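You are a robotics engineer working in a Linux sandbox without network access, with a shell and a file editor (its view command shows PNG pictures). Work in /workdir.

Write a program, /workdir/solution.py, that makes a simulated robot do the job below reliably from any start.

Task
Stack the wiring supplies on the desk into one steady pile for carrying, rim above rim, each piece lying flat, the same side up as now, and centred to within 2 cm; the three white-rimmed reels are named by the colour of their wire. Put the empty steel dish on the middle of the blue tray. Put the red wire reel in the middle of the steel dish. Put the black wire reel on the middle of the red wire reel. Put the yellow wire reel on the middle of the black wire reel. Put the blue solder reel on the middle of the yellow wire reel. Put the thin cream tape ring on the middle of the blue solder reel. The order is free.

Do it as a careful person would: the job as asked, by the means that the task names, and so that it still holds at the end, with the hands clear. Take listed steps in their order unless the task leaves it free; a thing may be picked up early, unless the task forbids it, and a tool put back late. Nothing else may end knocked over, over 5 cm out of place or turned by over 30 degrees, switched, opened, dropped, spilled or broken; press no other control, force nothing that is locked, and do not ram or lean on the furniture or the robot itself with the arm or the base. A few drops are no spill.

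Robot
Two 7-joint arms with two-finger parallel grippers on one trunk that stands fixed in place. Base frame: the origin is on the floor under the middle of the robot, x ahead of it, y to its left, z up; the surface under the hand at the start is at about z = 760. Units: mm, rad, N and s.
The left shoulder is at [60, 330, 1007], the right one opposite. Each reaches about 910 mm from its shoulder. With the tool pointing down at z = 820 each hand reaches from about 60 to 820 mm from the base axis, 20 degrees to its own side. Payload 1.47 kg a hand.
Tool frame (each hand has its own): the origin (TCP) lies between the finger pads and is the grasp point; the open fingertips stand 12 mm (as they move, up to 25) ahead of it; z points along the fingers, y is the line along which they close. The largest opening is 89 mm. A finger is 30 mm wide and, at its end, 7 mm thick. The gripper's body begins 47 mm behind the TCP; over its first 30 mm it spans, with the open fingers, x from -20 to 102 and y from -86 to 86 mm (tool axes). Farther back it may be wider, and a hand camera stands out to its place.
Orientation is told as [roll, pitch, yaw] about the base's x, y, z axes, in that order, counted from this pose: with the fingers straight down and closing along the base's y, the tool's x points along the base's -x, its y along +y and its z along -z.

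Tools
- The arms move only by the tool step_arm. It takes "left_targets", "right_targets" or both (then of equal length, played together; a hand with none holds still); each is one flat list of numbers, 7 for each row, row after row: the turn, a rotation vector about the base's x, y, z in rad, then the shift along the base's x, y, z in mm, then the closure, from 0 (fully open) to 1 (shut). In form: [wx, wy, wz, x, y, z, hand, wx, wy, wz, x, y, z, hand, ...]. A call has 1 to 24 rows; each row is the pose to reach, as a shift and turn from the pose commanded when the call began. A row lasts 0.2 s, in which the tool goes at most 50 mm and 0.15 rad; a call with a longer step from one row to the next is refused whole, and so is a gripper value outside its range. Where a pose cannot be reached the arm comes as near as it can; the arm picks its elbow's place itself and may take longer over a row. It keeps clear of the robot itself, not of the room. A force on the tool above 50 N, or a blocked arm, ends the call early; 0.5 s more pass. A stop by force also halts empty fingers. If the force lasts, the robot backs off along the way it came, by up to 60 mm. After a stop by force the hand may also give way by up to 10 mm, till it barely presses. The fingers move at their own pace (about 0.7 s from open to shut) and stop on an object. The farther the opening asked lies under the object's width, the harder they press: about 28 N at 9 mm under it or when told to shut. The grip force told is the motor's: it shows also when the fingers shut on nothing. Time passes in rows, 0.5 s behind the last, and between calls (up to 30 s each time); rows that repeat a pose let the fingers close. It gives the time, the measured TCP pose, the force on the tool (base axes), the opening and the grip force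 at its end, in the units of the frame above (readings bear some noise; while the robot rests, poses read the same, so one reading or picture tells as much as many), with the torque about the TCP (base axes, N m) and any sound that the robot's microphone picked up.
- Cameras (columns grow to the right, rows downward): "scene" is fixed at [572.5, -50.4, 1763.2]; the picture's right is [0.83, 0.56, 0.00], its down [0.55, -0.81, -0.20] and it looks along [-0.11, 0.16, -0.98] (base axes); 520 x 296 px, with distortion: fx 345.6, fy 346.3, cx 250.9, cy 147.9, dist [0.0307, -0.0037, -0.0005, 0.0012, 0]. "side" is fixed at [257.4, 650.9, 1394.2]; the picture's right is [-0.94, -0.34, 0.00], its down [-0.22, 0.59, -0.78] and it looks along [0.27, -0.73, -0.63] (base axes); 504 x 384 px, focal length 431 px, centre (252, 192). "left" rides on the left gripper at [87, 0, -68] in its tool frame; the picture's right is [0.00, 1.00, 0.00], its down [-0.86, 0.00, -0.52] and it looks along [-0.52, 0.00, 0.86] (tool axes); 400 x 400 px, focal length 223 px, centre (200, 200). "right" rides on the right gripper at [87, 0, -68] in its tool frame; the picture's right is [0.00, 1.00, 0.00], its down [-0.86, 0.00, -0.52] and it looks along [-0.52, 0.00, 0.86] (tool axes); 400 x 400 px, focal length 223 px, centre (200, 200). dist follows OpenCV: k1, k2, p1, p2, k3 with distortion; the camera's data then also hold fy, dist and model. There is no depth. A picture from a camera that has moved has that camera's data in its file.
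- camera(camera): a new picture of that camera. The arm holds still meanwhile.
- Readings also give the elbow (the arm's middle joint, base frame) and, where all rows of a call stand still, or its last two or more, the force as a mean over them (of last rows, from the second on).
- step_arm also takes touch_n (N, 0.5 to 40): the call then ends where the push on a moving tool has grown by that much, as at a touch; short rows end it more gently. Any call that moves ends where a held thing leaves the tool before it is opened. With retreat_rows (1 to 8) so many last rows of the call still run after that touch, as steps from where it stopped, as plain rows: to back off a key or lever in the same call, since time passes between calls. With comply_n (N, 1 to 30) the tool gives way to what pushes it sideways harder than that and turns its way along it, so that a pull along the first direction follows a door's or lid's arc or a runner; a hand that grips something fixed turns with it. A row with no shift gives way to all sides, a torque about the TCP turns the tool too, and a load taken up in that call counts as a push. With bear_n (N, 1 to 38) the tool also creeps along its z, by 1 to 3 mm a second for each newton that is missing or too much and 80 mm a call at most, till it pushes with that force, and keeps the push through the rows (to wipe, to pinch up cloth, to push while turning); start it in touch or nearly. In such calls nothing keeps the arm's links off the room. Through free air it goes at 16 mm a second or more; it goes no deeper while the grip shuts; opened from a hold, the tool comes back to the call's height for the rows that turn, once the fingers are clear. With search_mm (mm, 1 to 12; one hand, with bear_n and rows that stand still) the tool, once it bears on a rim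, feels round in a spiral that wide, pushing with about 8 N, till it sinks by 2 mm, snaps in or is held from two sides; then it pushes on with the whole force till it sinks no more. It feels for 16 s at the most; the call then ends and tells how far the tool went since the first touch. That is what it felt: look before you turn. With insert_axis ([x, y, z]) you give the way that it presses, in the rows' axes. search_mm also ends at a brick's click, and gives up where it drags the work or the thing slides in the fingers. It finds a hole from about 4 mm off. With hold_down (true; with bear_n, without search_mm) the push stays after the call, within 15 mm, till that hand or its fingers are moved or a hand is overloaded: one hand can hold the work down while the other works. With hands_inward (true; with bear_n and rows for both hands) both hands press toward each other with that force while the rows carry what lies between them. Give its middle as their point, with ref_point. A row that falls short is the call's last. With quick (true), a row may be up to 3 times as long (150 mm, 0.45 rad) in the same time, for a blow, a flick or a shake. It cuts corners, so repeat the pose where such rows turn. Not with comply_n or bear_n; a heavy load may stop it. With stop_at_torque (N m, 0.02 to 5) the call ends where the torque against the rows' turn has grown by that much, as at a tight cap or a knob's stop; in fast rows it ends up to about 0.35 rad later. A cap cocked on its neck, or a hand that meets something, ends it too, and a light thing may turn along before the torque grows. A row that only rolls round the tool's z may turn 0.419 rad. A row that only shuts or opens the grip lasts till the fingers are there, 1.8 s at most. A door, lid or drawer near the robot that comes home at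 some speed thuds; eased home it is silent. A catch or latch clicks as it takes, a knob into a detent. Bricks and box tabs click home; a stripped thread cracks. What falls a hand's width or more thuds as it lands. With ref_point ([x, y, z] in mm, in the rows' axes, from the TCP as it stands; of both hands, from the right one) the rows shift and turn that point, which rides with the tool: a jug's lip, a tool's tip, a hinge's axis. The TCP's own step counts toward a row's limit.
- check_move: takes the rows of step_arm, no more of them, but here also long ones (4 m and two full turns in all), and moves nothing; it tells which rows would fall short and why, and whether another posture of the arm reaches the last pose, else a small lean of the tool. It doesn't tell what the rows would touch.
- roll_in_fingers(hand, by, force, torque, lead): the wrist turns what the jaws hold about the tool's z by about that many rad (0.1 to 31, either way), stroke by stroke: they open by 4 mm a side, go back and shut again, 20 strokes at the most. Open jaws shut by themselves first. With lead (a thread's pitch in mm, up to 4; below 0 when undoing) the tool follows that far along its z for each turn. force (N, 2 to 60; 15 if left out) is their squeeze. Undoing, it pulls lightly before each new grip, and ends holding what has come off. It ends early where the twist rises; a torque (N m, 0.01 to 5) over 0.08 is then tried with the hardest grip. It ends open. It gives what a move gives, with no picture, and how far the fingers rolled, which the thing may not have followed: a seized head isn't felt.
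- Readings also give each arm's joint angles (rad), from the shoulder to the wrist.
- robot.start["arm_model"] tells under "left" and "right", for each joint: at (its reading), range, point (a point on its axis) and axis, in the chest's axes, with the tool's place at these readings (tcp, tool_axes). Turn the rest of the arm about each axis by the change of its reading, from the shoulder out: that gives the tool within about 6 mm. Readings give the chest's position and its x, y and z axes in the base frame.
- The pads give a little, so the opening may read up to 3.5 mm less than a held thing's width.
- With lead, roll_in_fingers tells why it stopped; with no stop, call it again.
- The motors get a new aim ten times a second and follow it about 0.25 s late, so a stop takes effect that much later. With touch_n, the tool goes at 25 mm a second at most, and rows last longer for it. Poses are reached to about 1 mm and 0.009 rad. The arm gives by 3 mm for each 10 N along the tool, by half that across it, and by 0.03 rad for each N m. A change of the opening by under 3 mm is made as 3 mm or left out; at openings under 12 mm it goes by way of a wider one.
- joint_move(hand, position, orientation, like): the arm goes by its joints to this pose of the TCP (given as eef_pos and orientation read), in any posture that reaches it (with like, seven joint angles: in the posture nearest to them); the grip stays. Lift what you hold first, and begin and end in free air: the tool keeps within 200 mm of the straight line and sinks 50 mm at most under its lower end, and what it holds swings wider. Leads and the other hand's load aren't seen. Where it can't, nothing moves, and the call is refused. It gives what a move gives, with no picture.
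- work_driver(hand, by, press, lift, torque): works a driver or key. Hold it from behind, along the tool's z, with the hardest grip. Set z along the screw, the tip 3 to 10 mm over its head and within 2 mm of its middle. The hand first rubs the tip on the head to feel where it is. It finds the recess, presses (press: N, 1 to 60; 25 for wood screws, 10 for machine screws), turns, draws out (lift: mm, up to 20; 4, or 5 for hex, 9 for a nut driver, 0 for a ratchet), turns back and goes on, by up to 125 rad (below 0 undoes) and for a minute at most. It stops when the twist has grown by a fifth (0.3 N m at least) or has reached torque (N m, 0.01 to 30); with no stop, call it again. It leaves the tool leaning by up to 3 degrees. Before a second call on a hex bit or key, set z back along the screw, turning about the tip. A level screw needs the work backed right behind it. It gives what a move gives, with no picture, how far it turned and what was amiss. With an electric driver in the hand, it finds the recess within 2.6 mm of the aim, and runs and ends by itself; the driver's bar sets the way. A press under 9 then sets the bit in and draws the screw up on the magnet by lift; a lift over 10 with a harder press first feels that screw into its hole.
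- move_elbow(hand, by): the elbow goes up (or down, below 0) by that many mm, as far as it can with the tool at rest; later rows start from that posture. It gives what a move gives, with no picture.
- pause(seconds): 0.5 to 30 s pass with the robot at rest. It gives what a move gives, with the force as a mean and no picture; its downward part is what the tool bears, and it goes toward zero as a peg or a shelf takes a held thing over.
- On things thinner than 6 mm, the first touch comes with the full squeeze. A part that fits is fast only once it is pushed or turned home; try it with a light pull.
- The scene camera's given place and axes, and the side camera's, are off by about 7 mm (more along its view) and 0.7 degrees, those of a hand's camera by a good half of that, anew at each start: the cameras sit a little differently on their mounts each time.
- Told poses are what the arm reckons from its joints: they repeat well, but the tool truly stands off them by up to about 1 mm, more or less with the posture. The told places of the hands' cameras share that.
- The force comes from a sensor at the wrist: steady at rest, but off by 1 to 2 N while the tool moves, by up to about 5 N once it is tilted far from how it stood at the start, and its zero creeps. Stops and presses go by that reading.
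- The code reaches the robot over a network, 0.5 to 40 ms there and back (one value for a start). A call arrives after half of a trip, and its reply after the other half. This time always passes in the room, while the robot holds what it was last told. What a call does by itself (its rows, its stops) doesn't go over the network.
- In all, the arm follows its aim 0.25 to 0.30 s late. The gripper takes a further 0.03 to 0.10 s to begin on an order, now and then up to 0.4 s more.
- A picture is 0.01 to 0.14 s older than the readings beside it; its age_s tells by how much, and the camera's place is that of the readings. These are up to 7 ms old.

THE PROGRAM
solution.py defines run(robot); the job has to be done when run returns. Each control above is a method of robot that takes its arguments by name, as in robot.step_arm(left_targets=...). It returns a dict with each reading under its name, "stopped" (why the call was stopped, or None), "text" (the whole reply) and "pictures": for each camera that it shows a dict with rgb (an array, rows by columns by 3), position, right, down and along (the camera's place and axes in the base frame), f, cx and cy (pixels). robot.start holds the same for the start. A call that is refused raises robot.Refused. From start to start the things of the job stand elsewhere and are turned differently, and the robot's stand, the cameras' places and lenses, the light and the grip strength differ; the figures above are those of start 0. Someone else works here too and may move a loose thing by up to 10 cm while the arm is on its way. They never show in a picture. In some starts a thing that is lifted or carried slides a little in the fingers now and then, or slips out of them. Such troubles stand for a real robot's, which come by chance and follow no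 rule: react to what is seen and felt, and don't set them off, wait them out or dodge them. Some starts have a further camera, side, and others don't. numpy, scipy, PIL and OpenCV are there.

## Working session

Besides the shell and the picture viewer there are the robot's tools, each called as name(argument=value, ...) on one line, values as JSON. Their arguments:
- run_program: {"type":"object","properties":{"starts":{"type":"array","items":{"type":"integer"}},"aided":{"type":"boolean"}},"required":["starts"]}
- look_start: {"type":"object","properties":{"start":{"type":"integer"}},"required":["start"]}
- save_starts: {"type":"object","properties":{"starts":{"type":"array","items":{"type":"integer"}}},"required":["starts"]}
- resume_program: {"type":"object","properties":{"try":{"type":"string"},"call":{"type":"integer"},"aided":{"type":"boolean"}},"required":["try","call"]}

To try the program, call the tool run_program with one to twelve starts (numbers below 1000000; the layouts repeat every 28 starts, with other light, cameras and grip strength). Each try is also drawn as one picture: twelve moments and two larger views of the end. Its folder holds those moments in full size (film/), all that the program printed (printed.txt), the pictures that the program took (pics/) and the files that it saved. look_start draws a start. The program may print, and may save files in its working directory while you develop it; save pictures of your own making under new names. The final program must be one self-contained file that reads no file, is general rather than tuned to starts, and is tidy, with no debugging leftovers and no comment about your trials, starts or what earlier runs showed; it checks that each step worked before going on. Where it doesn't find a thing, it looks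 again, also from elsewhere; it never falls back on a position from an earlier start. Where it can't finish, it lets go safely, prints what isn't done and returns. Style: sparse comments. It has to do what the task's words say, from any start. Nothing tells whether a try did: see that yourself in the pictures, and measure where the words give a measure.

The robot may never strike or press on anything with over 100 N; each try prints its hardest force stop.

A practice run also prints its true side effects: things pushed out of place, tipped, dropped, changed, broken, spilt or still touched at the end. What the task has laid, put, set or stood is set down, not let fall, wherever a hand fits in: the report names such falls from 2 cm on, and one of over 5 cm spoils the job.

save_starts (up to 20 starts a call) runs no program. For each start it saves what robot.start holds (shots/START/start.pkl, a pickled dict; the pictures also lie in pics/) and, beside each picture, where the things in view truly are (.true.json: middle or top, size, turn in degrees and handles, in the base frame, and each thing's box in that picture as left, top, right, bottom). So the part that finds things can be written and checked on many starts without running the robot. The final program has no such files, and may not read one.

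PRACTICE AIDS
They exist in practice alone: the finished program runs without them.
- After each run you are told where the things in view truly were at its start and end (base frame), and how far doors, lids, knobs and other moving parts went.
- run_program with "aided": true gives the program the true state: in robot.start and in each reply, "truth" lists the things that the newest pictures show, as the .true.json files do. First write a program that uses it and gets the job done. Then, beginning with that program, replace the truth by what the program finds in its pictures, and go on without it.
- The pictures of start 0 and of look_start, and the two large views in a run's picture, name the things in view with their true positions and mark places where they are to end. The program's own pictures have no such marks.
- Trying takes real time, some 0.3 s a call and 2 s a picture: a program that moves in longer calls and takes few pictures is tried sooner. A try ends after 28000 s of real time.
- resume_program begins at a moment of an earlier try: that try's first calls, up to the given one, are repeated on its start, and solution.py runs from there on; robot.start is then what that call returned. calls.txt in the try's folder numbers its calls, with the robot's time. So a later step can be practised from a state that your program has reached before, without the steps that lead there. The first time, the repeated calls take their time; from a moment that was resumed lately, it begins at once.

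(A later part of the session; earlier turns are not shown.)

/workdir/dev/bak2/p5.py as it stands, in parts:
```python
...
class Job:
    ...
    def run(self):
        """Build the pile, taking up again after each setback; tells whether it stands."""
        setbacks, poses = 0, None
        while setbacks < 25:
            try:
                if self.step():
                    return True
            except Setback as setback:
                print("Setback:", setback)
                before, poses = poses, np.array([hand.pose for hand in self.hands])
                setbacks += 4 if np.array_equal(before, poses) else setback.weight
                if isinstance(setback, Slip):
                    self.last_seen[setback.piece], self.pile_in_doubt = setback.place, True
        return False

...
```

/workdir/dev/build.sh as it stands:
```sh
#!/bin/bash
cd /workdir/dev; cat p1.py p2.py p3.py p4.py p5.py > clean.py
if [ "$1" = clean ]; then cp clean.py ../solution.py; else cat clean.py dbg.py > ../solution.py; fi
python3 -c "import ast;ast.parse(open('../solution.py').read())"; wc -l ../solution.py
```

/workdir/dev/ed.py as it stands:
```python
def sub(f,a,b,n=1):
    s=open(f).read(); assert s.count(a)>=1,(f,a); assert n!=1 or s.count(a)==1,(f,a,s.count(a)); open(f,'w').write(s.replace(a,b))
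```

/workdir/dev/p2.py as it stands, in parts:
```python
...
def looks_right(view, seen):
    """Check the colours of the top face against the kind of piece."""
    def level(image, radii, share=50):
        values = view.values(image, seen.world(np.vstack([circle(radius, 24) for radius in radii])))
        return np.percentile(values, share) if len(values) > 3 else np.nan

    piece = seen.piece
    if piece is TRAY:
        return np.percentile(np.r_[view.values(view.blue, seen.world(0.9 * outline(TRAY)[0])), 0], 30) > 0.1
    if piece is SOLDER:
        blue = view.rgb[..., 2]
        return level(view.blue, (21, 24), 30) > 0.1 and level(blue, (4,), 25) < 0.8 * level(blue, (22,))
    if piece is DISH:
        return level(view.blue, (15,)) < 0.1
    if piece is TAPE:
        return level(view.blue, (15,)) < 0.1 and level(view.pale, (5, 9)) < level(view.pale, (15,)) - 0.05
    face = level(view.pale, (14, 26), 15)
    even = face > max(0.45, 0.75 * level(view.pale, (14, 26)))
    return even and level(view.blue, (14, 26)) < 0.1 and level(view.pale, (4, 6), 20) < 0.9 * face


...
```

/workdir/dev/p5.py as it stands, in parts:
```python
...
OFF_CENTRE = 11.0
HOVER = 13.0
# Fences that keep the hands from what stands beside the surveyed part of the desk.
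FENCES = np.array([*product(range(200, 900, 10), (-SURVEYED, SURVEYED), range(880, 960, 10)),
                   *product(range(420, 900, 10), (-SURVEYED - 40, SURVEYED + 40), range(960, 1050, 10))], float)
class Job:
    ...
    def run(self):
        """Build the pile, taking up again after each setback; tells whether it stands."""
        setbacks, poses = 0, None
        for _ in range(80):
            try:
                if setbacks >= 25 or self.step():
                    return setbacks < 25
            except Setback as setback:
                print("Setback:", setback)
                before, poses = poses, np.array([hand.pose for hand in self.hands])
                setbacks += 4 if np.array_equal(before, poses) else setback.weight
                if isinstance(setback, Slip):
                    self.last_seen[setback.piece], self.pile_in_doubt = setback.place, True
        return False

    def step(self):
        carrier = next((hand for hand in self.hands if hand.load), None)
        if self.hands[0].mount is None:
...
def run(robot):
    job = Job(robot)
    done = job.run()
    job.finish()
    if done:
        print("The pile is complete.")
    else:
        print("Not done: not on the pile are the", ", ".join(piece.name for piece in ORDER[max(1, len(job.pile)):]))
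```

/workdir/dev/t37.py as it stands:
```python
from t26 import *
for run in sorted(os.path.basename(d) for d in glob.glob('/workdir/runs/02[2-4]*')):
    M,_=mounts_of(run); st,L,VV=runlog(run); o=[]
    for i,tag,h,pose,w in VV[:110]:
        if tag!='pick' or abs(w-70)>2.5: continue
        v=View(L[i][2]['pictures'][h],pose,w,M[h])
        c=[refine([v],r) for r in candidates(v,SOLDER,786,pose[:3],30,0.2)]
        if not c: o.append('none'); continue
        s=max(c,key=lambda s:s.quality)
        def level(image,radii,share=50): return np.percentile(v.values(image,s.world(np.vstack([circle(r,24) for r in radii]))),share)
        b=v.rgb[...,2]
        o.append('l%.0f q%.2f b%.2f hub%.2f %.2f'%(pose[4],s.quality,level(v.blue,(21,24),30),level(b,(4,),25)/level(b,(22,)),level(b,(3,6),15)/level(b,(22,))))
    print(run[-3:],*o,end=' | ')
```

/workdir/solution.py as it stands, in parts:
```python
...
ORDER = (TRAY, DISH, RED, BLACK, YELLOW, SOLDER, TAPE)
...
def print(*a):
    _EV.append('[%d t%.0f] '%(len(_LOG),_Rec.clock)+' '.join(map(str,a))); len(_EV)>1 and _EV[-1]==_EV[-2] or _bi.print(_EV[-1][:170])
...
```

```bash
cd /workdir/dev; sed -i "s/'l%.0f q%.2f b%.2f hub%.2f %.2f'.*/'%.2f>%.2f'%(level(v.blue,(21,24),30),level(v.blue,(22,24),50)))/" t37.py; python3 t37.py; python3 - <<'E'
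from ed import sub
sub('p2.py','level(view.blue, (21, 24), 30) > 0.1 and','level(view.blue, (22, 24)) > 0.08 and')
E
./build.sh; (timeout 500 python3 t35.py 1.0 '024*' '021*' > a.txt 2>&1 &) ; timeout 500 python3 t35.py 1.0 '023*' > b.txt 2>&1; sleep 45; cat a.txt; echo; echo; cat b.txt
```

```text
112 0.18>0.20 | 113 0.13>0.16 | 114 0.20>0.26 | 115 0.20>0.30 | 116 0.19>0.22 | 117 0.15>0.18 0.15>0.18 | 118 0.17>0.19 | 119 0.22>0.32 | 120 0.17>0.24 | 121 0.17>0.22 | 122 0.19>0.20 | 123 0.24>0.31 | 124 0.20>0.26 | 125 | 126 0.17>0.18 | 127 0.16>0.19 | 128 0.12>0.15 | 129 0.21>0.27 0.19>0.25 | 130 0.15>0.25 | 131 0.13>0.18 | 132 0.18>0.26 | 133 0.19>0.21 | 134 0.20>0.21 | 135 0.22>0.29 | 125 0.07>0.16 0.15>0.18 | 136 0.15>0.18 | 137 0.15>0.22 | 138 0.16>0.19 | 139 0.11>0.18 | 141 0.17>0.20 | 151 0.21>0.31 | 153 0.09>0.14 0.14>0.17 | 1411 ../solution.py
1/100 b83 | 1/104 b106 | 1/105 b98 | 1/84 b78 | 1/85 b86 | 1/89 b86 | 1/91 b81 | 1/95 b90 | 1/96 b72 | 1/97 b70 | 4/125 b128 | 4/136 b80 | 4/137 b90 | 4/138 b90 | 4/139 b86 | 4/141 b84 | 

3/124 b87 | 3/125 b128 rc137 1->5 c0.75 | 3/126 b98 | 3/127 b87 | 3/128 b103 | 3/129 b64 | 3/130 b84 | 3/131 b70 | 3/132 b78 | 3/133 b74 | 3/134 b80 | 3/135 b72 | 
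```

```bash
cd /workdir/dev; python3 - <<'E'
from ed import sub
sub('p5.py','''                if setbacks >= 25 or self.step():
                    return setbacks < 25
''','''                if self.step():
                    return True
''')
sub('p5.py','''                    self.last_seen[setback.piece], self.pile_in_doubt = setback.place, True
        return False
''','''                    self.last_seen[setback.piece], self.pile_in_doubt = setback.place, True
                if setbacks >= PATIENCE:
                    break
        return False
''')
sub('p5.py','''HOVER = 13.0
''','''HOVER = 13.0
PATIENCE = 25
''')
sub('p5.py','''    if done:
        print("The pile is complete.")
    else:
        print("Not done: not on the pile are the", ", ".join(piece.name for piece in ORDER[max(1, len(job.pile)):]))
''','''    missing = ", ".join(piece.name for piece in ORDER[max(1, len(job.pile)):])
    if done:
        print("The pile is complete.")
    elif missing:
        print(f"Not done: the pile lacks the {missing}.")
    else:
        print("Not done: the finished pile could not be checked.")
''')
E
./build.sh clean; cd ..; awk 'length>120' solution.py | wc -l; grep -n "#" solution.py | grep -v "# ---"; grep -n "open(\|pickle\|truth\|time\." solution.py; tail -22 solution.py
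```

```text
1358 ../solution.py
0
23:REACH = 638.0  # of upper arm and forearm together
24:SURVEYED = 430  # to either side
25:AMPLE, TIGHT = 25.0, 7.0  # room round the hand
26:CREDIBLE = 0.75  # share of an outline that fits
28:# seat: height of the surface that bears the next piece; bite: the fingertips' depth below the top
587:    # Unseen space counts as filled: under low things, and behind high ones.
647:        # The yaw is counted beyond half a turn, in step with the last joint.
872:# Camera stations of the left hand, mirrored for the right; the sweep's views overlap for stereo.
880:# Fences that keep the hands from what stands beside the surveyed part of the desk.
924:        # The fingers barely hold the thin ring, so it rides up on the solder reel where it can.
977:    # looking
1097:    # picking up
1195:                # The low corner has to lead, or the fingertip would ride up on the ring.
1220:    # setting down
1284:        # Fingers round a reel in the dish meet the dish's rim just before the reel meets its floor.
1174:        def in_the_open(pull):
1191:            if room > AMPLE - 5 and in_the_open(pull):
    return not seen.tilt and abs(seen.foot[2] - support.seat[2]) < 2 and gap(seen.top, support.top) < OFF_CENTRE


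def overlap(a, b):
    return gap(a.top, b.top) < 25 and a.foot[2] < b.seat[2] - 4 and b.foot[2] < a.seat[2] - 4


def mirrored(poses, hand):
    return np.array(poses, float) * [1, hand.side, 1, hand.side, 1, 1]


def run(robot):
    job = Job(robot)
    done = job.run()
    job.finish()
    missing = ", ".join(piece.name for piece in ORDER[max(1, len(job.pile)):])
    if done:
        print("The pile is complete.")
    elif missing:
        print(f"Not done: the pile lacks the {missing}.")
    else:
        print("Not done: the finished pile could not be checked.")
```

run_program(starts=[201,214,227,240,253,266,279,292,305,318,331,344])

```text
start 201: the program ran to its end; ended at 347 s after 183 calls; force stops 0; side effects: none; picture: runs/025_start201/film.png
truly, at the start (base frame, mm): steel dish middle [296.0, 144.0, 776.0], turned -125.0 degrees; parts tray middle [410.0, -72.0, 770.0], turned -4.0 degrees; wire reel middle [570.0, 0.0, 776.0], turned 90.0 degrees; wire reel middle [384.0, -199.0, 776.0], turned 71.0 degrees; wire reel middle [571.0, -111.0, 776.0], turned -17.0 degrees; solder reel middle [289.0, 14.0, 773.0], turned 115.0 degrees; tape roll middle [598.0, 208.0, 762.0], turned 134.0 degrees; charging lead middle [467.0, 281.0, 762.0]; charging lead plug middle [548.0, 236.0, 763.0], turned -82.0 degrees; screen wipe middle [575.0, 150.0, 763.0], its own corners [[599.0, 134.0, 762.0], [596.0, 169.0, 762.0], [551.0, 166.0, 767.0], [555.0, 131.0, 771.0]], 100% lying open; screen wipe middle [578.0, 129.0, 762.0], its own corners [[618.0, 123.0, 760.0], [570.0, 168.0, 761.0], [540.0, 134.0, 771.0], [586.0, 89.0, 762.0]], 100% lying open; screen wipe middle [601.0, 121.0, 761.0], its own corners [[639.0, 108.0, 761.0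], [628.0, 151.0, 760.0], [564.0, 134.0, 765.0], [575.0, 91.0, 763.0]], 100% lying open; lens protector pack middle [668.0, 254.0, 807.0], turned 105.0 degrees; lens film card middle [571.0, 330.0, 761.0], turned 75.0 degrees; screen protector sleeve middle [556.0, 375.0, 763.0], turned 85.0 degrees; camera glass sleeve middle [683.0, 283.0, 804.0], turned 94.0 degrees
truly, at the end (base frame, mm): steel dish middle [412.0, -69.0, 780.0], turned -75.0 degrees; parts tray middle [410.0, -72.0, 770.0], turned -4.0 degrees; wire reel middle [412.0, -69.0, 784.0], turned 79.0 degrees; wire reel middle [413.0, -68.0, 816.0], turned 100.0 degrees; wire reel middle [413.0, -68.0, 848.0], turned 3.0 degrees; solder reel middle [414.0, -68.0, 877.0], turned 115.0 degrees; tape roll middle [412.0, -67.0, 892.0], turned 113.0 degrees; microfibre cloth middle [397.0, -418.0, 761.0], its own corners [[498.0, -498.0, 761.0], [479.0, -322.0, 761.0], [302.0, -340.0, 761.0], [321.0, -516.0, 761.0]], 100% lying open; charging lead middle [467.0, 281.0, 762.0]; video signal meter middle [490.0, 570.0, 992.0], turned 85.0 degrees; channel dial middle [515.0, 586.0, 985.0], turned to 0.0 degrees (shut 0.0, open 180.0); charging lead plug middle [548.0, 236.0, 763.0], turned -82.0 degrees; screen protector sleeve middle [556.0, 375.0, 763.0], turned 85.0 degrees; lens film card middle [571.0, 330.0, 761.0], turned 75.0 degrees; screen protector sleeve middle [577.0, 378.0, 765.0], turned 84.0 degrees
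truly, parts that move: channel dial turns from 0 (shut) to 180 (open) degrees: 0 at the start, 0 to 0 on the way, 0 at the end; flight stack case lid turns from 0 (shut) to 170 (open) degrees: -0 at the start, -0 to -0 on the way, -0 at the end; first drone motor bell turns from 0 (shut) to 360 (open) degrees: -0 at the start, -0 to -0 on the way, -0 at the end; second drone motor bell turns from 0 (shut) to 360 (open) degrees: 0 at the start, 0 to 0 on the way, 0 at the end
The pile is complete.

start 214: the program ran to its end; ended at 407 s after 199 calls; force stops 0; side effects: none; picture: runs/025_start214/film.png
truly, at the start (base frame, mm): steel dish middle [474.0, 218.0, 776.0], turned -174.0 degrees; parts tray middle [492.0, -74.0, 770.0], turned 80.0 degrees; wire reel middle [605.0, -35.0, 776.0], turned -170.0 degrees; wire reel middle [423.0, -203.0, 776.0], turned -102.0 degrees; wire reel middle [610.0, -130.0, 776.0], turned 90.0 degrees; solder reel middle [364.0, -68.0, 773.0], turned 57.0 degrees; tape roll middle [836.0, 6.0, 762.0], turned -140.0 degrees; charging lead middle [517.0, 281.0, 762.0]; charging lead plug middle [598.0, 236.0, 763.0], turned -82.0 degrees; screen wipe middle [625.0, 150.0, 763.0], its own corners [[649.0, 134.0, 762.0], [646.0, 169.0, 762.0], [601.0, 166.0, 767.0], [605.0, 131.0, 771.0]], 100% lying open; screen wipe middle [628.0, 129.0, 762.0], its own corners [[668.0, 123.0, 760.0], [620.0, 168.0, 761.0], [590.0, 134.0, 771.0], [636.0, 89.0, 762.0]], 100% lying open; lens film card middle [621.0, 330.0, 761.0], turned 75.0 degrees; screen wipe middle [651.0, 121.0, 761.0], its own corners [[689.0, 108.0, 761.0], [678.0, 151.0, 760.0], [614.0, 134.0, 765.0], [625.0, 91.0, 763.0]], 100% lying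 open; lens protector pack middle [718.0, 254.0, 807.0], turned 105.0 degrees; screen protector sleeve middle [606.0, 375.0, 763.0], turned 85.0 degrees; screen protector sleeve middle [627.0, 378.0, 765.0], turned 84.0 degrees
truly, at the end (base frame, mm): steel dish middle [492.0, -73.0, 780.0], turned 165.0 degrees; parts tray middle [492.0, -74.0, 770.0], turned 80.0 degrees; wire reel middle [494.0, -73.0, 784.0], turned 138.0 degrees; wire reel middle [492.0, -73.0, 816.0], turned -63.0 degrees; wire reel middle [492.0, -73.0, 848.0], turned 130.0 degrees; solder reel middle [492.0, -75.0, 877.0], turned 48.0 degrees; tape roll middle [492.0, -74.0, 892.0], turned -165.0 degrees; microfibre cloth middle [447.0, -418.0, 761.0], its own corners [[548.0, -498.0, 761.0], [529.0, -322.0, 761.0], [352.0, -340.0, 761.0], [371.0, -516.0, 761.0]], 100% lying open; charging lead middle [517.0, 281.0, 762.0]; video signal meter middle [540.0, 570.0, 992.0], turned 85.0 degrees; channel dial middle [565.0, 586.0, 985.0], turned to 0.0 degrees (shut 0.0, open 180.0)
truly, parts that move: channel dial turns from 0 (shut) to 180 (open) degrees: 0 at the start, 0 to 0 on the way, 0 at the end; flight stack case lid turns from 0 (shut) to 170 (open) degrees: -0 at the start, -0 to -0 on the way, -0 at the end; first drone motor bell turns from 0 (shut) to 360 (open) degrees: -0 at the start, -0 to -0 on the way, -0 at the end; second drone motor bell turns from 0 (shut) to 360 (open) degrees: 0 at the start, 0 to 0 on the way, 0 at the end
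The pile is complete.

start 227: the program ran to its end; ended at 365 s after 189 calls; force stops 0; side effects: none; picture: runs/025_start227/film.png
truly, at the start (base frame, mm): steel dish middle [473.0, 198.0, 776.0], turned -65.0 degrees; parts tray middle [440.0, -20.0, 770.0], turned 90.0 degrees; wire reel middle [540.0, -30.0, 776.0], turned 102.0 degrees; wire reel middle [424.0, -192.0, 776.0], turned -130.0 degrees; wire reel middle [607.0, -128.0, 776.0], turned 169.0 degrees; solder reel middle [324.0, -62.0, 773.0], turned -170.0 degrees; tape roll middle [748.0, 63.0, 762.0], turned -80.0 degrees; charging lead middle [467.0, 281.0, 762.0]; charging lead plug middle [548.0, 236.0, 763.0], turned -82.0 degrees; screen wipe middle [575.0, 150.0, 763.0], its own corners [[599.0, 134.0, 762.0], [596.0, 169.0, 762.0], [551.0, 166.0, 767.0], [555.0, 131.0, 771.0]], 100% lying open; screen wipe middle [578.0, 129.0, 762.0], its own corners [[618.0, 123.0, 760.0], [570.0, 168.0, 761.0], [540.0, 134.0, 771.0], [586.0, 89.0, 762.0]], 100% lying open; screen wipe middle [601.0, 121.0, 761.0], its own corners [[639.0, 108.0, 761.0], [628.0, 151.0, 760.0], [564.0, 134.0, 765.0], [575.0, 91.0, 763.0]], 100% lying open; microfibre cloth middle [397.0, -418.0, 761.0], its own corners [[498.0, -498.0, 761.0], [479.0, -322.0, 761.0], [302.0, -340.0, 761.0], [321.0, -516.0, 761.0]], 100% lying open; lens protector pack middle [668.0, 254.0, 807.0], turned 105.0 degrees; lens film card middle [571.0, 330.0, 761.0], turned 75.0 degrees; screen protector sleeve middle [556.0, 375.0, 763.0], turned 85.0 degrees
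truly, at the end (base frame, mm): steel dish middle [440.0, -19.0, 780.0], turned -86.0 degrees; parts tray middle [440.0, -20.0, 770.0], turned 90.0 degrees; wire reel middle [442.0, -19.0, 784.0], turned 111.0 degrees; wire reel middle [443.0, -19.0, 816.0], turned -110.0 degrees; wire reel middle [443.0, -18.0, 848.0], turned -171.0 degrees; solder reel middle [444.0, -18.0, 877.0], turned -179.0 degrees; tape roll middle [442.0, -19.0, 892.0], turned -117.0 degrees; microfibre cloth middle [397.0, -418.0, 761.0], its own corners [[498.0, -498.0, 761.0], [479.0, -322.0, 761.0], [302.0, -340.0, 761.0], [321.0, -516.0, 761.0]], 100% lying open; charging lead middle [467.0, 281.0, 762.0]; video signal meter middle [490.0, 570.0, 992.0], turned 85.0 degrees; channel dial middle [515.0, 586.0, 985.0], turned to 0.0 degrees (shut 0.0, open 180.0); charging lead plug middle [548.0, 236.0, 763.0], turned -82.0 degrees; screen protector sleeve middle [556.0, 375.0, 763.0], turned 85.0 degrees; lens film card middle [571.0, 330.0, 761.0], turned 75.0 degrees; screen protector sleeve middle [577.0, 378.0, 765.0], turned 84.0 degrees; charging lead plug middle [556.0, 135.0, 763.0], turned -80.0 degrees
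truly, parts that move: channel dial turns from 0 (shut) to 180 (open) degrees: 0 at the start, 0 to 0 on the way, 0 at the end; flight stack case lid turns from 0 (shut) to 170 (open) degrees: -0 at the start, -0 to -0 on the way, -0 at the end; first drone motor bell turns from 0 (shut) to 360 (open) degrees: -0 at the start, -0 to -0 on the way, -0 at the end; second drone motor bell turns from 0 (shut) to 360 (open) degrees: 0 at the start, 0 to 0 on the way, 0 at the end
The pile is complete.

start 240: the program ran to its end; ended at 436 s after 226 calls; force stops 0; side effects: none; picture: runs/025_start240/film.png
truly, at the start (base frame, mm): steel dish middle [308.0, 209.0, 776.0], turned -166.0 degrees; parts tray middle [490.0, -70.0, 770.0], turned 90.0 degrees; wire reel middle [607.0, -77.0, 776.0], turned 61.0 degrees; wire reel middle [451.0, -245.0, 776.0], turned -116.0 degrees; wire reel middle [658.0, -228.0, 776.0], turned -106.0 degrees; solder reel middle [344.0, -179.0, 773.0], turned 152.0 degrees; tape roll middle [632.0, 143.0, 762.0], turned 84.0 degrees; screen wipe middle [625.0, 100.0, 764.0], its own corners [[649.0, 84.0, 764.0], [646.0, 119.0, 762.0], [601.0, 116.0, 766.0], [605.0, 81.0, 772.0]], 100% lying open; charging lead plug middle [598.0, 186.0, 763.0], turned -82.0 degrees; charging lead middle [517.0, 231.0, 762.0]; screen wipe middle [628.0, 79.0, 762.0], its own corners [[668.0, 73.0, 760.0], [620.0, 118.0, 761.0], [590.0, 84.0, 771.0], [636.0, 39.0, 762.0]], 100% lying open; microfibre cloth middle [447.0, -468.0, 761.0], its own corners [[548.0, -548.0, 761.0], [529.0, -372.0, 761.0], [352.0, -390.0, 761.0], [371.0, -566.0, 761.0]], 100% lying open; screen wipe middle [651.0, 71.0, 761.0], its own corners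 [[689.0, 58.0, 761.0], [677.0, 101.0, 762.0], [614.0, 84.0, 765.0], [625.0, 41.0, 763.0]], 100% lying open; lens protector pack middle [718.0, 204.0, 807.0], turned 105.0 degrees; lens film card middle [621.0, 280.0, 761.0], turned 75.0 degrees; suction cup middle [722.0, 77.0, 770.0], turned 90.0 degrees
truly, at the end (base frame, mm): steel dish middle [491.0, -68.0, 780.0], turned -176.0 degrees; parts tray middle [490.0, -70.0, 770.0], turned 90.0 degrees; wire reel middle [492.0, -68.0, 784.0], turned 54.0 degrees; wire reel middle [492.0, -68.0, 816.0], turned -98.0 degrees; wire reel middle [491.0, -68.0, 848.0], turned -87.0 degrees; solder reel middle [491.0, -68.0, 877.0], turned 150.0 degrees; tape roll middle [491.0, -70.0, 892.0], turned 12.0 degrees; meter power switch middle [564.0, 490.0, 987.0], turned to -18.0 degrees (shut -18.0, open 18.0); video signal meter middle [540.0, 520.0, 992.0], turned 85.0 degrees; channel dial middle [565.0, 536.0, 985.0], turned to 0.0 degrees (shut 0.0, open 180.0); charging lead middle [517.0, 231.0, 762.0]; microfibre cloth middle [447.0, -468.0, 761.0], its own corners [[548.0, -548.0, 761.0], [529.0, -372.0, 761.0], [352.0, -390.0, 761.0], [371.0, -566.0, 761.0]], 100% lying open
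truly, parts that move: meter power switch turns from -18 (shut) to 18 (open) degrees: -18 at the start, -18 to -18 on the way, -18 at the end; channel dial turns from 0 (shut) to 180 (open) degrees: 0 at the start, 0 to 0 on the way, 0 at the end; flight stack case lid turns from 0 (shut) to 170 (open) degrees: -0 at the start, -0 to -0 on the way, -0 at the end; first drone motor bell turns from 0 (shut) to 360 (open) degrees: -0 at the start, -0 to -0 on the way, -0 at the end; second drone motor bell turns from 0 (shut) to 360 (open) degrees: 0 at the start, 0 to 0 on the way, 0 at the end
Setback: the black wire reel slipped out of the fingers
Setback: the black wire reel slipped out of the fingers
The pile is complete.

start 253: the program ran to its end; ended at 641 s after 287 calls; force stops 0; side effects: none; picture: runs/025_start253/film.png
truly, at the start (base frame, mm): steel dish middle [403.0, 223.0, 776.0], turned 172.0 degrees; parts tray middle [363.0, -223.0, 770.0], turned 67.0 degrees; wire reel middle [604.0, -1.0, 776.0], turned -167.0 degrees; wire reel middle [510.0, -190.0, 776.0], turned 90.0 degrees; wire reel middle [597.0, -160.0, 776.0], turned -91.0 degrees; solder reel middle [337.0, -48.0, 773.0], turned -1.0 degrees; tape roll middle [837.0, 282.0, 762.0], turned -17.0 degrees; charging lead middle [517.0, 281.0, 762.0]; microfibre cloth middle [447.0, -418.0, 761.0], its own corners [[548.0, -498.0, 761.0], [529.0, -322.0, 761.0], [352.0, -340.0, 761.0], [371.0, -516.0, 761.0]], 100% lying open; charging lead plug middle [598.0, 236.0, 763.0], turned -82.0 degrees; screen wipe middle [625.0, 150.0, 763.0], its own corners [[649.0, 134.0, 762.0], [646.0, 169.0, 762.0], [601.0, 166.0, 767.0], [605.0, 131.0, 771.0]], 100%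 lying open; screen wipe middle [628.0, 129.0, 762.0], its own corners [[668.0, 123.0, 760.0], [620.0, 168.0, 761.0], [590.0, 134.0, 771.0], [636.0, 89.0, 762.0]], 100% lying open; screen wipe middle [651.0, 121.0, 761.0], its own corners [[689.0, 108.0, 761.0], [678.0, 151.0, 760.0], [614.0, 134.0, 765.0], [625.0, 91.0, 763.0]], 100% lying open; lens protector pack middle [718.0, 254.0, 807.0], turned 105.0 degrees; lens film card middle [621.0, 330.0, 761.0], turned 75.0 degrees; screen protector sleeve middle [606.0, 375.0, 763.0], turned 85.0 degrees
truly, at the end (base frame, mm): steel dish middle [363.0, -223.0, 780.0], turned 132.0 degrees; parts tray middle [363.0, -223.0, 770.0], turned 67.0 degrees; wire reel middle [363.0, -225.0, 784.0], turned 171.0 degrees; wire reel middle [363.0, -224.0, 816.0], turned 75.0 degrees; wire reel middle [364.0, -225.0, 848.0], turned -94.0 degrees; solder reel middle [363.0, -225.0, 877.0], turned -30.0 degrees; tape roll middle [362.0, -225.0, 892.0], turned -46.0 degrees; microfibre cloth middle [447.0, -418.0, 761.0], its own corners [[548.0, -498.0, 761.0], [529.0, -322.0, 761.0], [352.0, -340.0, 761.0], [371.0, -516.0, 761.0]], 100% lying open; charging lead middle [517.0, 281.0, 762.0]; video signal meter middle [540.0, 570.0, 992.0], turned 85.0 degrees; channel dial middle [565.0, 586.0, 985.0], turned to 0.0 degrees (shut 0.0, open 180.0)
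truly, parts that move: channel dial turns from 0 (shut) to 180 (open) degrees: 0 at the start, 0 to 0 on the way, 0 at the end; flight stack case lid turns from 0 (shut) to 170 (open) degrees: -0 at the start, -0 to -0 on the way, -0 at the end; first drone motor bell turns from 0 (shut) to 360 (open) degrees: -0 at the start, -0 to -0 on the way, -0 at the end; second drone motor bell turns from 0 (shut) to 360 (open) degrees: 0 at the start, 0 to 0 on the way, 0 at the end
Setback: the red wire reel is not where it was
The pile is complete.

start 266: the program ran to its end; ended at 360 s after 186 calls; force stops 0; side effects: none; picture: runs/025_start266/film.png
truly, at the start (base frame, mm): steel dish middle [448.0, 176.0, 776.0], turned 79.0 degrees; parts tray middle [324.0, -233.0, 770.0], turned 12.0 degrees; wire reel middle [606.0, -31.0, 776.0], turned 109.0 degrees; wire reel middle [466.0, -262.0, 776.0], turned -49.0 degrees; wire reel middle [687.0, -218.0, 776.0], turned 127.0 degrees; solder reel middle [343.0, -66.0, 773.0], turned 96.0 degrees; tape roll middle [492.0, 31.0, 762.0], turned -38.0 degrees; microfibre cloth middle [447.0, -468.0, 761.0], its own corners [[548.0, -548.0, 761.0], [529.0, -372.0, 761.0], [352.0, -390.0, 761.0], [371.0, -566.0, 761.0]], 100% lying open; charging lead middle [517.0, 231.0, 762.0]; charging lead plug middle [598.0, 186.0, 763.0], turned -82.0 degrees; screen wipe middle [625.0, 100.0, 763.0], its own corners [[649.0, 84.0, 762.0], [646.0, 119.0, 762.0], [601.0, 116.0, 767.0], [605.0, 81.0, 771.0]], 100% lying open; screen wipe middle [628.0, 79.0, 762.0], its own corners [[668.0, 73.0, 760.0], [620.0, 118.0, 761.0], [590.0, 84.0, 771.0], [636.0, 39.0, 762.0]], 100% lying open; screen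 wipe middle [649.0, -466.0, 761.0], its own corners [[675.0, -467.0, 763.0], [666.0, -447.0, 763.0], [624.0, -466.0, 761.0], [633.0, -486.0, 761.0]], 100% lying open; screen wipe middle [651.0, 71.0, 761.0], its own corners [[689.0, 58.0, 761.0], [678.0, 101.0, 760.0], [614.0, 84.0, 765.0], [625.0, 41.0, 763.0]], 100% lying open; lens film card middle [621.0, 280.0, 761.0], turned 75.0 degrees; lens protector pack middle [718.0, 204.0, 807.0], turned 105.0 degrees
truly, at the end (base frame, mm): steel dish middle [326.0, -233.0, 780.0], turned 129.0 degrees; parts tray middle [324.0, -233.0, 770.0], turned 12.0 degrees; wire reel middle [326.0, -234.0, 784.0], turned 99.0 degrees; wire reel middle [325.0, -234.0, 816.0], turned -40.0 degrees; wire reel middle [325.0, -235.0, 848.0], turned 137.0 degrees; solder reel middle [326.0, -236.0, 877.0], turned 75.0 degrees; tape roll middle [325.0, -236.0, 892.0], turned -79.0 degrees; charging lead middle [517.0, 231.0, 762.0]; microfibre cloth middle [447.0, -468.0, 761.0], its own corners [[548.0, -548.0, 761.0], [529.0, -372.0, 761.0], [352.0, -390.0, 761.0], [371.0, -566.0, 761.0]], 100% lying open
truly, parts that move: flight stack case lid turns from 0 (shut) to 170 (open) degrees: -0 at the start, -0 to -0 on the way, -0 at the end; first drone motor bell turns from 0 (shut) to 360 (open) degrees: -0 at the start, -0 to -0 on the way, -0 at the end; second drone motor bell turns from 0 (shut) to 360 (open) degrees: 0 at the start, 0 to 0 on the way, 0 at the end
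The pile is complete.

start 279: the program ran to its end; ended at 370 s after 199 calls; force stops 0; side effects: none; picture: runs/025_start279/film.png
truly, at the start (base frame, mm): steel dish middle [279.0, 173.0, 776.0], turned -167.0 degrees; parts tray middle [440.0, -70.0, 770.0], turned 90.0 degrees; wire reel middle [570.0, -50.0, 776.0], turned 90.0 degrees; wire reel middle [455.0, -203.0, 776.0], turned 7.0 degrees; wire reel middle [637.0, -165.0, 776.0], turned 114.0 degrees; solder reel middle [337.0, -78.0, 773.0], turned -120.0 degrees; tape roll middle [448.0, 28.0, 762.0], turned -98.0 degrees; charging lead middle [467.0, 231.0, 762.0]; charging lead plug middle [548.0, 186.0, 763.0], turned -82.0 degrees; screen wipe middle [575.0, 100.0, 763.0], its own corners [[599.0, 84.0, 762.0], [596.0, 119.0, 762.0], [551.0, 116.0, 767.0], [555.0, 81.0, 771.0]], 100% lying open; screen wipe middle [578.0, 79.0, 762.0], its own corners [[618.0, 73.0, 760.0], [570.0, 118.0, 761.0], [540.0, 84.0, 771.0], [586.0, 39.0, 762.0]], 100% lying open; screen wipe middle [601.0, 71.0, 761.0], its own corners [[639.0, 58.0, 761.0], [628.0, 101.0, 760.0], [564.0, 84.0, 765.0], [575.0, 41.0, 763.0]], 100% lying open; lens film card middle [571.0, 280.0, 761.0], turned 75.0 degrees; lens protector pack middle [668.0, 204.0, 807.0], turned 105.0 degrees; screen protector sleeve middle [556.0, 325.0, 763.0], turned 85.0 degrees; camera glass sleeve middle [683.0, 233.0, 804.0], turned 94.0 degrees
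truly, at the end (base frame, mm): steel dish middle [440.0, -71.0, 780.0], turned 176.0 degrees; parts tray middle [440.0, -70.0, 770.0], turned 90.0 degrees; wire reel middle [440.0, -71.0, 784.0], turned 108.0 degrees; wire reel middle [441.0, -72.0, 816.0], turned 47.0 degrees; wire reel middle [441.0, -72.0, 848.0], turned 124.0 degrees; solder reel middle [440.0, -72.0, 877.0], turned -129.0 degrees; tape roll middle [440.0, -72.0, 892.0], turned -17.0 degrees; video signal meter middle [490.0, 520.0, 992.0], turned 85.0 degrees; channel dial middle [515.0, 536.0, 985.0], turned to 0.0 degrees (shut 0.0, open 180.0); charging lead middle [467.0, 231.0, 762.0]; microfibre cloth middle [397.0, -468.0, 761.0], its own corners [[498.0, -548.0, 761.0], [479.0, -372.0, 761.0], [302.0, -390.0, 761.0], [321.0, -566.0, 761.0]], 100% lying open; screen protector sleeve middle [556.0, 325.0, 763.0], turned 85.0 degrees; charging lead plug middle [548.0, 186.0, 763.0], turned -82.0 degrees; lens film card middle [571.0, 280.0, 761.0], turned 75.0 degrees; screen protector sleeve middle [577.0, 328.0, 765.0], turned 84.0 degrees
truly, parts that move: channel dial turns from 0 (shut) to 180 (open) degrees: 0 at the start, 0 to 0 on the way, 0 at the end; first drone motor bell turns from 0 (shut) to 360 (open) degrees: -0 at the start, -0 to -0 on the way, -0 at the end; second drone motor bell turns from 0 (shut) to 360 (open) degrees: 0 at the start, 0 to 0 on the way, 0 at the end; flight stack case lid turns from 0 (shut) to 170 (open) degrees: -0 at the start, -0 to -0 on the way, -0 at the end
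Setback: the steel dish slipped out of the fingers
The pile is complete.

start 292: the program ran to its end; ended at 350 s after 187 calls; force stops 0; side effects: none; picture: runs/025_start292/film.png
truly, at the start (base frame, mm): steel dish middle [351.0, 247.0, 776.0], turned -87.0 degrees; parts tray middle [432.0, -21.0, 770.0], turned 101.0 degrees; wire reel middle [571.0, 20.0, 776.0], turned 137.0 degrees; wire reel middle [460.0, -140.0, 776.0], turned 90.0 degrees; wire reel middle [634.0, -99.0, 776.0], turned -165.0 degrees; solder reel middle [327.0, 44.0, 773.0], turned 78.0 degrees; tape roll middle [594.0, 244.0, 762.0], turned 112.0 degrees; charging lead middle [467.0, 331.0, 762.0]; charging lead plug middle [548.0, 286.0, 763.0], turned -82.0 degrees; screen wipe middle [575.0, 200.0, 764.0], its own corners [[599.0, 184.0, 764.0], [596.0, 219.0, 762.0], [551.0, 216.0, 767.0], [555.0, 181.0, 771.0]], 100% lying open; screen wipe middle [578.0, 179.0, 762.0], its own corners [[618.0, 173.0, 760.0], [570.0, 218.0, 761.0], [540.0, 184.0, 771.0], [586.0, 139.0, 762.0]], 100% lying open; screen wipe middle [601.0, 171.0, 761.0], its own corners [[639.0, 158.0, 761.0], [627.0, 200.0, 762.0], [564.0, 184.0, 765.0], [575.0, 141.0, 763.0]], 100% lying open; lens protector pack middle [668.0, 304.0, 807.0], turned 105.0 degrees; lens film card middle [571.0, 380.0, 761.0], turned 75.0 degrees; screen protector sleeve middle [556.0, 425.0, 763.0], turned 85.0 degrees; camera glass sleeve middle [683.0, 333.0, 804.0], turned 94.0 degrees
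truly, at the end (base frame, mm): steel dish middle [432.0, -20.0, 780.0], turned -111.0 degrees; parts tray middle [432.0, -21.0, 770.0], turned 101.0 degrees; wire reel middle [432.0, -20.0, 784.0], turned 116.0 degrees; wire reel middle [431.0, -21.0, 816.0], turned 140.0 degrees; wire reel middle [429.0, -21.0, 848.0], turned -145.0 degrees; solder reel middle [429.0, -20.0, 877.0], turned 86.0 degrees; tape roll middle [430.0, -20.0, 892.0], turned 60.0 degrees; microfibre cloth middle [397.0, -368.0, 761.0], its own corners [[498.0, -448.0, 761.0], [479.0, -272.0, 761.0], [302.0, -290.0, 761.0], [321.0, -466.0, 761.0]], 100% lying open; charging lead middle [467.0, 331.0, 762.0]; video signal meter middle [490.0, 620.0, 992.0], turned 85.0 degrees; charging lead plug middle [548.0, 286.0, 763.0], turned -82.0 degrees; channel dial middle [515.0, 636.0, 985.0], turned to 0.0 degrees (shut 0.0, open 180.0); lens film card middle [571.0, 380.0, 761.0], turned 75.0 degrees; screen protector sleeve middle [556.0, 425.0, 763.0], turned 85.0 degrees; screen wipe middle [575.0, 200.0, 763.0], its own corners [[599.0, 184.0, 764.0], [597.0, 219.0, 762.0], [552.0, 217.0, 766.0], [554.0, 182.0, 771.0]], 100% lying open; screen wipe middle [578.0, 179.0, 762.0], its own corners [[618.0, 173.0, 760.0], [570.0, 218.0, 761.0], [540.0, 184.0, 771.0], [586.0, 139.0, 762.0]], 100% lying open
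truly, parts that move: channel dial turns from 0 (shut) to 180 (open) degrees: 0 at the start, 0 to 0 on the way, 0 at the end; flight stack case lid turns from 0 (shut) to 170 (open) degrees: -0 at the start, -0 to -0 on the way, -0 at the end; second drone motor bell turns from 0 (shut) to 360 (open) degrees: 0 at the start, 0 to 0 on the way, 0 at the end; first drone motor bell turns from 0 (shut) to 360 (open) degrees: -0 at the start, -0 to -0 on the way, -0 at the end
The pile is complete.

start 305: the program ran to its end; ended at 438 s after 203 calls; force stops 0; side effects: none; picture: runs/025_start305/film.png
truly, at the start (base frame, mm): steel dish middle [534.0, 134.0, 776.0], turned 95.0 degrees; parts tray middle [490.0, -70.0, 770.0], turned 90.0 degrees; wire reel middle [614.0, -15.0, 776.0], turned -51.0 degrees; wire reel middle [424.0, -220.0, 776.0], turned -162.0 degrees; wire reel middle [647.0, -154.0, 776.0], turned -20.0 degrees; solder reel middle [392.0, -111.0, 773.0], turned 167.0 degrees; tape roll middle [844.0, 192.0, 762.0], turned -158.0 degrees; charging lead middle [517.0, 231.0, 762.0]; charging lead plug middle [598.0, 186.0, 763.0], turned -82.0 degrees; screen wipe middle [625.0, 100.0, 763.0], its own corners [[649.0, 84.0, 762.0], [646.0, 119.0, 762.0], [601.0, 116.0, 767.0], [605.0, 81.0, 771.0]], 100% lying open; screen wipe middle [628.0, 79.0, 762.0], its own corners [[668.0, 73.0, 760.0], [620.0, 118.0, 761.0], [590.0, 84.0, 771.0], [636.0, 39.0, 762.0]], 100% lying open; screen wipe middle [651.0, 71.0, 761.0], its own corners [[689.0, 58.0, 761.0], [678.0, 101.0, 760.0], [614.0, 84.0, 765.0], [625.0, 41.0, 763.0]], 100% lying open; lens film card middle [621.0, 280.0, 761.0], turned 75.0 degrees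; lens protector pack middle [718.0, 204.0, 807.0], turned 105.0 degrees; screen protector sleeve middle [606.0, 325.0, 763.0], turned 85.0 degrees; camera glass sleeve middle [733.0, 233.0, 804.0], turned 94.0 degrees
truly, at the end (base frame, mm): steel dish middle [491.0, -70.0, 780.0], turned 86.0 degrees; parts tray middle [490.0, -70.0, 770.0], turned 90.0 degrees; wire reel middle [491.0, -69.0, 784.0], turned -31.0 degrees; wire reel middle [492.0, -69.0, 816.0], turned -153.0 degrees; wire reel middle [492.0, -69.0, 848.0], turned -9.0 degrees; solder reel middle [491.0, -68.0, 877.0], turned 167.0 degrees; tape roll middle [489.0, -69.0, 892.0], turned -167.0 degrees; video signal meter middle [540.0, 520.0, 992.0], turned 85.0 degrees; channel dial middle [565.0, 536.0, 985.0], turned to 0.0 degrees (shut 0.0, open 180.0); charging lead middle [517.0, 231.0, 762.0]; microfibre cloth middle [447.0, -468.0, 761.0], its own corners [[548.0, -548.0, 761.0], [529.0, -372.0, 761.0], [352.0, -390.0, 761.0], [371.0, -566.0, 761.0]], 100% lying open
truly, parts that move: channel dial turns from 0 (shut) to 180 (open) degrees: 0 at the start, 0 to 0 on the way, 0 at the end; flight stack case lid turns from 0 (shut) to 170 (open) degrees: -0 at the start, -0 to -0 on the way, -0 at the end; first drone motor bell turns from 0 (shut) to 360 (open) degrees: -0 at the start, -0 to -0 on the way, -0 at the end; second drone motor bell turns from 0 (shut) to 360 (open) degrees: 0 at the start, 0 to 0 on the way, 0 at the end
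The pile is complete.

start 318: the program ran to its end; ended at 357 s after 188 calls; force stops 0; side effects: none; picture: runs/025_start318/film.png
truly, at the start (base frame, mm): steel dish middle [469.0, 208.0, 776.0], turned -116.0 degrees; parts tray middle [414.0, 57.0, 770.0], turned -117.0 degrees; wire reel middle [570.0, 0.0, 776.0], turned 90.0 degrees; wire reel middle [405.0, -185.0, 776.0], turned -15.0 degrees; wire reel middle [605.0, -137.0, 776.0], turned -5.0 degrees; solder reel middle [243.0, -1.0, 773.0], turned 88.0 degrees; tape roll middle [538.0, 70.0, 762.0], turned 120.0 degrees; charging lead middle [467.0, 281.0, 762.0]; charging lead plug middle [548.0, 236.0, 763.0], turned -82.0 degrees; screen wipe middle [575.0, 150.0, 763.0], its own corners [[599.0, 134.0, 762.0], [596.0, 169.0, 762.0], [551.0, 166.0, 767.0], [555.0, 131.0, 771.0]], 100% lying open; screen wipe middle [578.0, 129.0, 762.0], its own corners [[618.0, 123.0, 760.0], [570.0, 168.0, 761.0], [540.0, 134.0, 771.0], [586.0, 89.0, 762.0]], 100% lying open; lens film card middle [571.0, 330.0, 761.0], turned 75.0 degrees; screen wipe middle [601.0, 121.0, 761.0], its own corners [[639.0, 108.0, 761.0], [628.0, 151.0, 760.0], [564.0, 134.0, 765.0], [575.0, 91.0, 763.0]], 100% lying open; lens protector pack middle [668.0, 254.0, 807.0], turned 105.0 degrees; screen protector sleeve middle [556.0, 375.0, 763.0], turned 85.0 degrees; meter power switch middle [514.0, 540.0, 987.0], turned to -18.0 degrees (shut -18.0, open 18.0)
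truly, at the end (base frame, mm): steel dish middle [413.0, 58.0, 780.0], turned -146.0 degrees; parts tray middle [414.0, 57.0, 770.0], turned -117.0 degrees; wire reel middle [414.0, 57.0, 784.0], turned 113.0 degrees; wire reel middle [414.0, 58.0, 816.0], turned 15.0 degrees; wire reel middle [414.0, 58.0, 848.0], turned 25.0 degrees; solder reel middle [414.0, 58.0, 877.0], turned 78.0 degrees; tape roll middle [412.0, 58.0, 892.0], turned 61.0 degrees; meter power switch middle [514.0, 540.0, 987.0], turned to -18.0 degrees (shut -18.0, open 18.0); microfibre cloth middle [397.0, -418.0, 761.0], its own corners [[498.0, -498.0, 761.0], [479.0, -322.0, 761.0], [302.0, -340.0, 761.0], [321.0, -516.0, 761.0]], 100% lying open; charging lead middle [467.0, 281.0, 762.0]; video signal meter middle [490.0, 570.0, 992.0], turned 85.0 degrees; channel dial middle [515.0, 586.0, 985.0], turned to 0.0 degrees (shut 0.0, open 180.0); charging lead plug middle [548.0, 236.0, 763.0], turned -82.0 degrees; screen protector sleeve middle [556.0, 375.0, 763.0], turned 85.0 degrees; lens film card middle [571.0, 330.0, 761.0], turned 75.0 degrees; screen protector sleeve middle [577.0, 378.0, 765.0], turned 84.0 degrees
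truly, parts that move: meter power switch turns from -18 (shut) to 18 (open) degrees: -18 at the start, -18 to -18 on the way, -18 at the end; channel dial turns from 0 (shut) to 180 (open) degrees: 0 at the start, 0 to 0 on the way, 0 at the end; flight stack case lid turns from 0 (shut) to 170 (open) degrees: -0 at the start, -0 to -0 on the way, -0 at the end; first drone motor bell turns from 0 (shut) to 360 (open) degrees: -0 at the start, -0 to -0 on the way, -0 at the end; second drone motor bell turns from 0 (shut) to 360 (open) degrees: 0 at the start, 0 to 0 on the way, 0 at the end
Setback: the red wire reel is not where it was
The pile is complete.

start 331: the program ran to its end; ended at 360 s after 186 calls; force stops 0; side effects: none; picture: runs/025_start331/film.png
truly, at the start (base frame, mm): steel dish middle [386.0, 153.0, 776.0], turned 31.0 degrees; parts tray middle [293.0, -177.0, 770.0], turned -99.0 degrees; wire reel middle [561.0, 27.0, 776.0], turned 26.0 degrees; wire reel middle [412.0, -180.0, 776.0], turned 36.0 degrees; wire reel middle [595.0, -114.0, 776.0], turned -108.0 degrees; solder reel middle [260.0, -5.0, 773.0], turned -132.0 degrees; tape roll middle [759.0, 35.0, 762.0], turned -149.0 degrees; screen wipe middle [575.0, 150.0, 763.0], its own corners [[599.0, 134.0, 762.0], [596.0, 169.0, 762.0], [551.0, 166.0, 767.0], [555.0, 131.0, 771.0]], 100% lying open; screen wipe middle [578.0, 129.0, 762.0], its own corners [[618.0, 123.0, 760.0], [570.0, 168.0, 761.0], [540.0, 134.0, 771.0], [586.0, 89.0, 762.0]], 100% lying open; screen wipe middle [601.0, 121.0, 761.0], its own corners [[639.0, 108.0, 761.0], [628.0, 151.0, 760.0], [564.0, 134.0, 765.0], [575.0, 91.0, 763.0]], 100% lying open; charging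 lead plug middle [548.0, 236.0, 763.0], turned -82.0 degrees; charging lead middle [467.0, 281.0, 762.0]; lens protector pack middle [668.0, 254.0, 807.0], turned 105.0 degrees; suction cup middle [672.0, 127.0, 770.0], turned 90.0 degrees; phone charger middle [684.0, 192.0, 770.0], turned 88.0 degrees; lens film card middle [571.0, 330.0, 761.0], turned 75.0 degrees
truly, at the end (base frame, mm): steel dish middle [291.0, -178.0, 780.0], turned -14.0 degrees; parts tray middle [293.0, -177.0, 770.0], turned -99.0 degrees; wire reel middle [290.0, -178.0, 784.0], turned 7.0 degrees; wire reel middle [290.0, -177.0, 816.0], turned 46.0 degrees; wire reel middle [290.0, -177.0, 848.0], turned -98.0 degrees; solder reel middle [291.0, -178.0, 877.0], turned -159.0 degrees; tape roll middle [286.0, -175.0, 892.0], turned 169.0 degrees; microfibre cloth middle [397.0, -418.0, 761.0], its own corners [[498.0, -498.0, 761.0], [479.0, -322.0, 761.0], [302.0, -340.0, 761.0], [321.0, -516.0, 761.0]], 100% lying open; charging lead middle [467.0, 281.0, 762.0]; video signal meter middle [490.0, 570.0, 992.0], turned 85.0 degrees; charging lead plug middle [548.0, 236.0, 763.0], turned -82.0 degrees; screen protector sleeve middle [556.0, 375.0, 763.0], turned 85.0 degrees; lens film card middle [571.0, 330.0, 761.0], turned 75.0 degrees; screen protector sleeve middle [577.0, 378.0, 765.0], turned 84.0 degrees
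truly, parts that move: flight stack case lid turns from 0 (shut) to 170 (open) degrees: -0 at the start, -0 to -0 on the way, -0 at the end; second drone motor bell turns from 0 (shut) to 360 (open) degrees: 0 at the start, 0 to 0 on the way, 0 at the end; first drone motor bell turns from 0 (shut) to 360 (open) degrees: -0 at the start, -0 to -0 on the way, -0 at the end
The pile is complete.

start 344: the program ran to its end; ended at 424 s after 214 calls; force stops 0; side effects: none; picture: runs/025_start344/film.png
truly, at the start (base frame, mm): steel dish middle [317.0, 195.0, 776.0], turned 121.0 degrees; parts tray middle [311.0, -182.0, 770.0], turned -104.0 degrees; wire reel middle [570.0, 0.0, 776.0], turned 90.0 degrees; wire reel middle [423.0, -217.0, 776.0], turned -96.0 degrees; wire reel middle [571.0, -168.0, 776.0], turned -128.0 degrees; solder reel middle [279.0, -13.0, 773.0], turned 163.0 degrees; tape roll middle [654.0, 21.0, 762.0], turned -164.0 degrees; microfibre cloth middle [397.0, -418.0, 761.0], its own corners [[498.0, -498.0, 761.0], [479.0, -322.0, 761.0], [302.0, -340.0, 761.0], [321.0, -516.0, 761.0]], 100% lying open; screen wipe middle [599.0, -416.0, 761.0], its own corners [[625.0, -417.0, 763.0], [616.0, -397.0, 763.0], [574.0, -416.0, 761.0], [583.0, -436.0, 761.0]], 100% lying open; screen wipe middle [578.0, 129.0, 762.0], its own corners [[618.0, 123.0, 760.0], [570.0, 168.0, 761.0], [540.0, 134.0, 771.0], [586.0, 89.0, 762.0]], 100% lying open; screen wipe middle [575.0, 150.0, 763.0], its own corners [[599.0, 134.0, 762.0], [596.0, 169.0, 762.0], [551.0, 166.0, 767.0], [555.0, 131.0, 771.0]], 100% lying open; charging lead middle [467.0, 281.0, 762.0]; screen wipe middle [601.0, 121.0, 761.0], its own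 corners [[639.0, 108.0, 761.0], [628.0, 151.0, 760.0], [564.0, 134.0, 765.0], [575.0, 91.0, 763.0]], 100% lying open; charging lead plug middle [548.0, 236.0, 763.0], turned -82.0 degrees; suction cup middle [672.0, 127.0, 770.0], turned 90.0 degrees; lens protector pack middle [668.0, 254.0, 807.0], turned 105.0 degrees
truly, at the end (base frame, mm): steel dish middle [312.0, -181.0, 780.0], turned 92.0 degrees; parts tray middle [311.0, -182.0, 770.0], turned -104.0 degrees; wire reel middle [313.0, -180.0, 784.0], turned 72.0 degrees; wire reel middle [314.0, -181.0, 816.0], turned -86.0 degrees; wire reel middle [314.0, -181.0, 848.0], turned -128.0 degrees; solder reel middle [314.0, -182.0, 877.0], turned 132.0 degrees; tape roll middle [314.0, -181.0, 892.0], turned 126.0 degrees; microfibre cloth middle [397.0, -418.0, 761.0], its own corners [[498.0, -498.0, 761.0], [479.0, -322.0, 761.0], [302.0, -340.0, 761.0], [321.0, -516.0, 761.0]], 100% lying open; charging lead middle [467.0, 281.0, 762.0]; charging lead plug middle [548.0, 236.0, 763.0], turned -82.0 degrees; screen protector sleeve middle [556.0, 375.0, 763.0], turned 85.0 degrees; lens film card middle [571.0, 330.0, 761.0], turned 75.0 degrees; screen protector sleeve middle [577.0, 378.0, 765.0], turned 84.0 degrees
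truly, parts that move: flight stack case lid turns from 0 (shut) to 170 (open) degrees: -0 at the start, -0 to -0 on the way, -0 at the end; first drone motor bell turns from 0 (shut) to 360 (open) degrees: -0 at the start, -0 to -0 on the way, -0 at the end; second drone motor bell turns from 0 (shut) to 360 (open) degrees: 0 at the start, 0 to 0 on the way, 0 at the end
Setback: the red wire reel is not where it was
Setback: the yellow wire reel slipped out of the fingers
The pile is complete.
```

```bash
cd /workdir; python3 - <<'E'
import glob,cv2,numpy as np,os
ims=[]
for d in sorted(glob.glob('runs/025_*')):
    P=sorted(p for p in glob.glob(d+'/pics/*.png') if 'left' in p or 'right' in p)
    im=cv2.imread(P[-3]); im=cv2.resize(im[60:330,65:335],(330,330),interpolation=cv2.INTER_CUBIC); cv2.putText(im,d[-3:],(4,18),0,.6,(0,255,255),2); ims.append(im)
cv2.imwrite('dev/o.png',np.vstack([np.hstack(ims[i:i+4]) for i in (0,4,8)]))
P=sorted(p for p in glob.glob('runs/025_start253/pics/*.png') if 'left' in p or 'right' in p); print(len(P))
S=P[-47:-36]+P[-14:-7]
ims=[]
for p in S:
    im=cv2.resize(cv2.imread(p),(240,240),interpolation=cv2.INTER_AREA); cv2.putText(im,os.path.basename(p)[:-4],(4,14),0,.45,(0,255,255)); ims.append(im)
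cv2.imwrite('dev/o2.png',np.vstack([np.hstack(ims[i:i+6]) for i in (0,6,12)]))
E
sed -n '150,185p' runs/025_start253/calls.txt | cut -c1-150
```

```text
91
150 324.1 s step_arm
151 329.6 s step_arm
152 331.9 s step_arm
153 331.9 s camera
154 333.1 s step_arm
155 334.7 s step_arm
156 336.1 s step_arm
157 337.4 s step_arm
158 337.5 s camera
159 342.9 s step_arm
160 342.9 s camera
161 345.1 s step_arm
162 345.1 s camera
163 349.7 s step_arm
164 350.7 s pause
165 351.9 s step_arm
166 353.2 s step_arm
167 355.2 s step_arm
168 355.2 s camera
169 358.1 s step_arm
170 359.3 s step_arm
171 359.3 s camera
172 360.7 s step_arm
173 362.8 s step_arm
174 364.4 s step_arm
175 365.8 s step_arm
176 365.8 s camera
177 369.2 s step_arm
178 369.2 s camera
179 371.4 s step_arm
180 371.4 s camera
181 373.8 s step_arm
182 374.8 s pause
183 375.9 s step_arm
184 377.5 s step_arm
185 379.8 s step_arm
```

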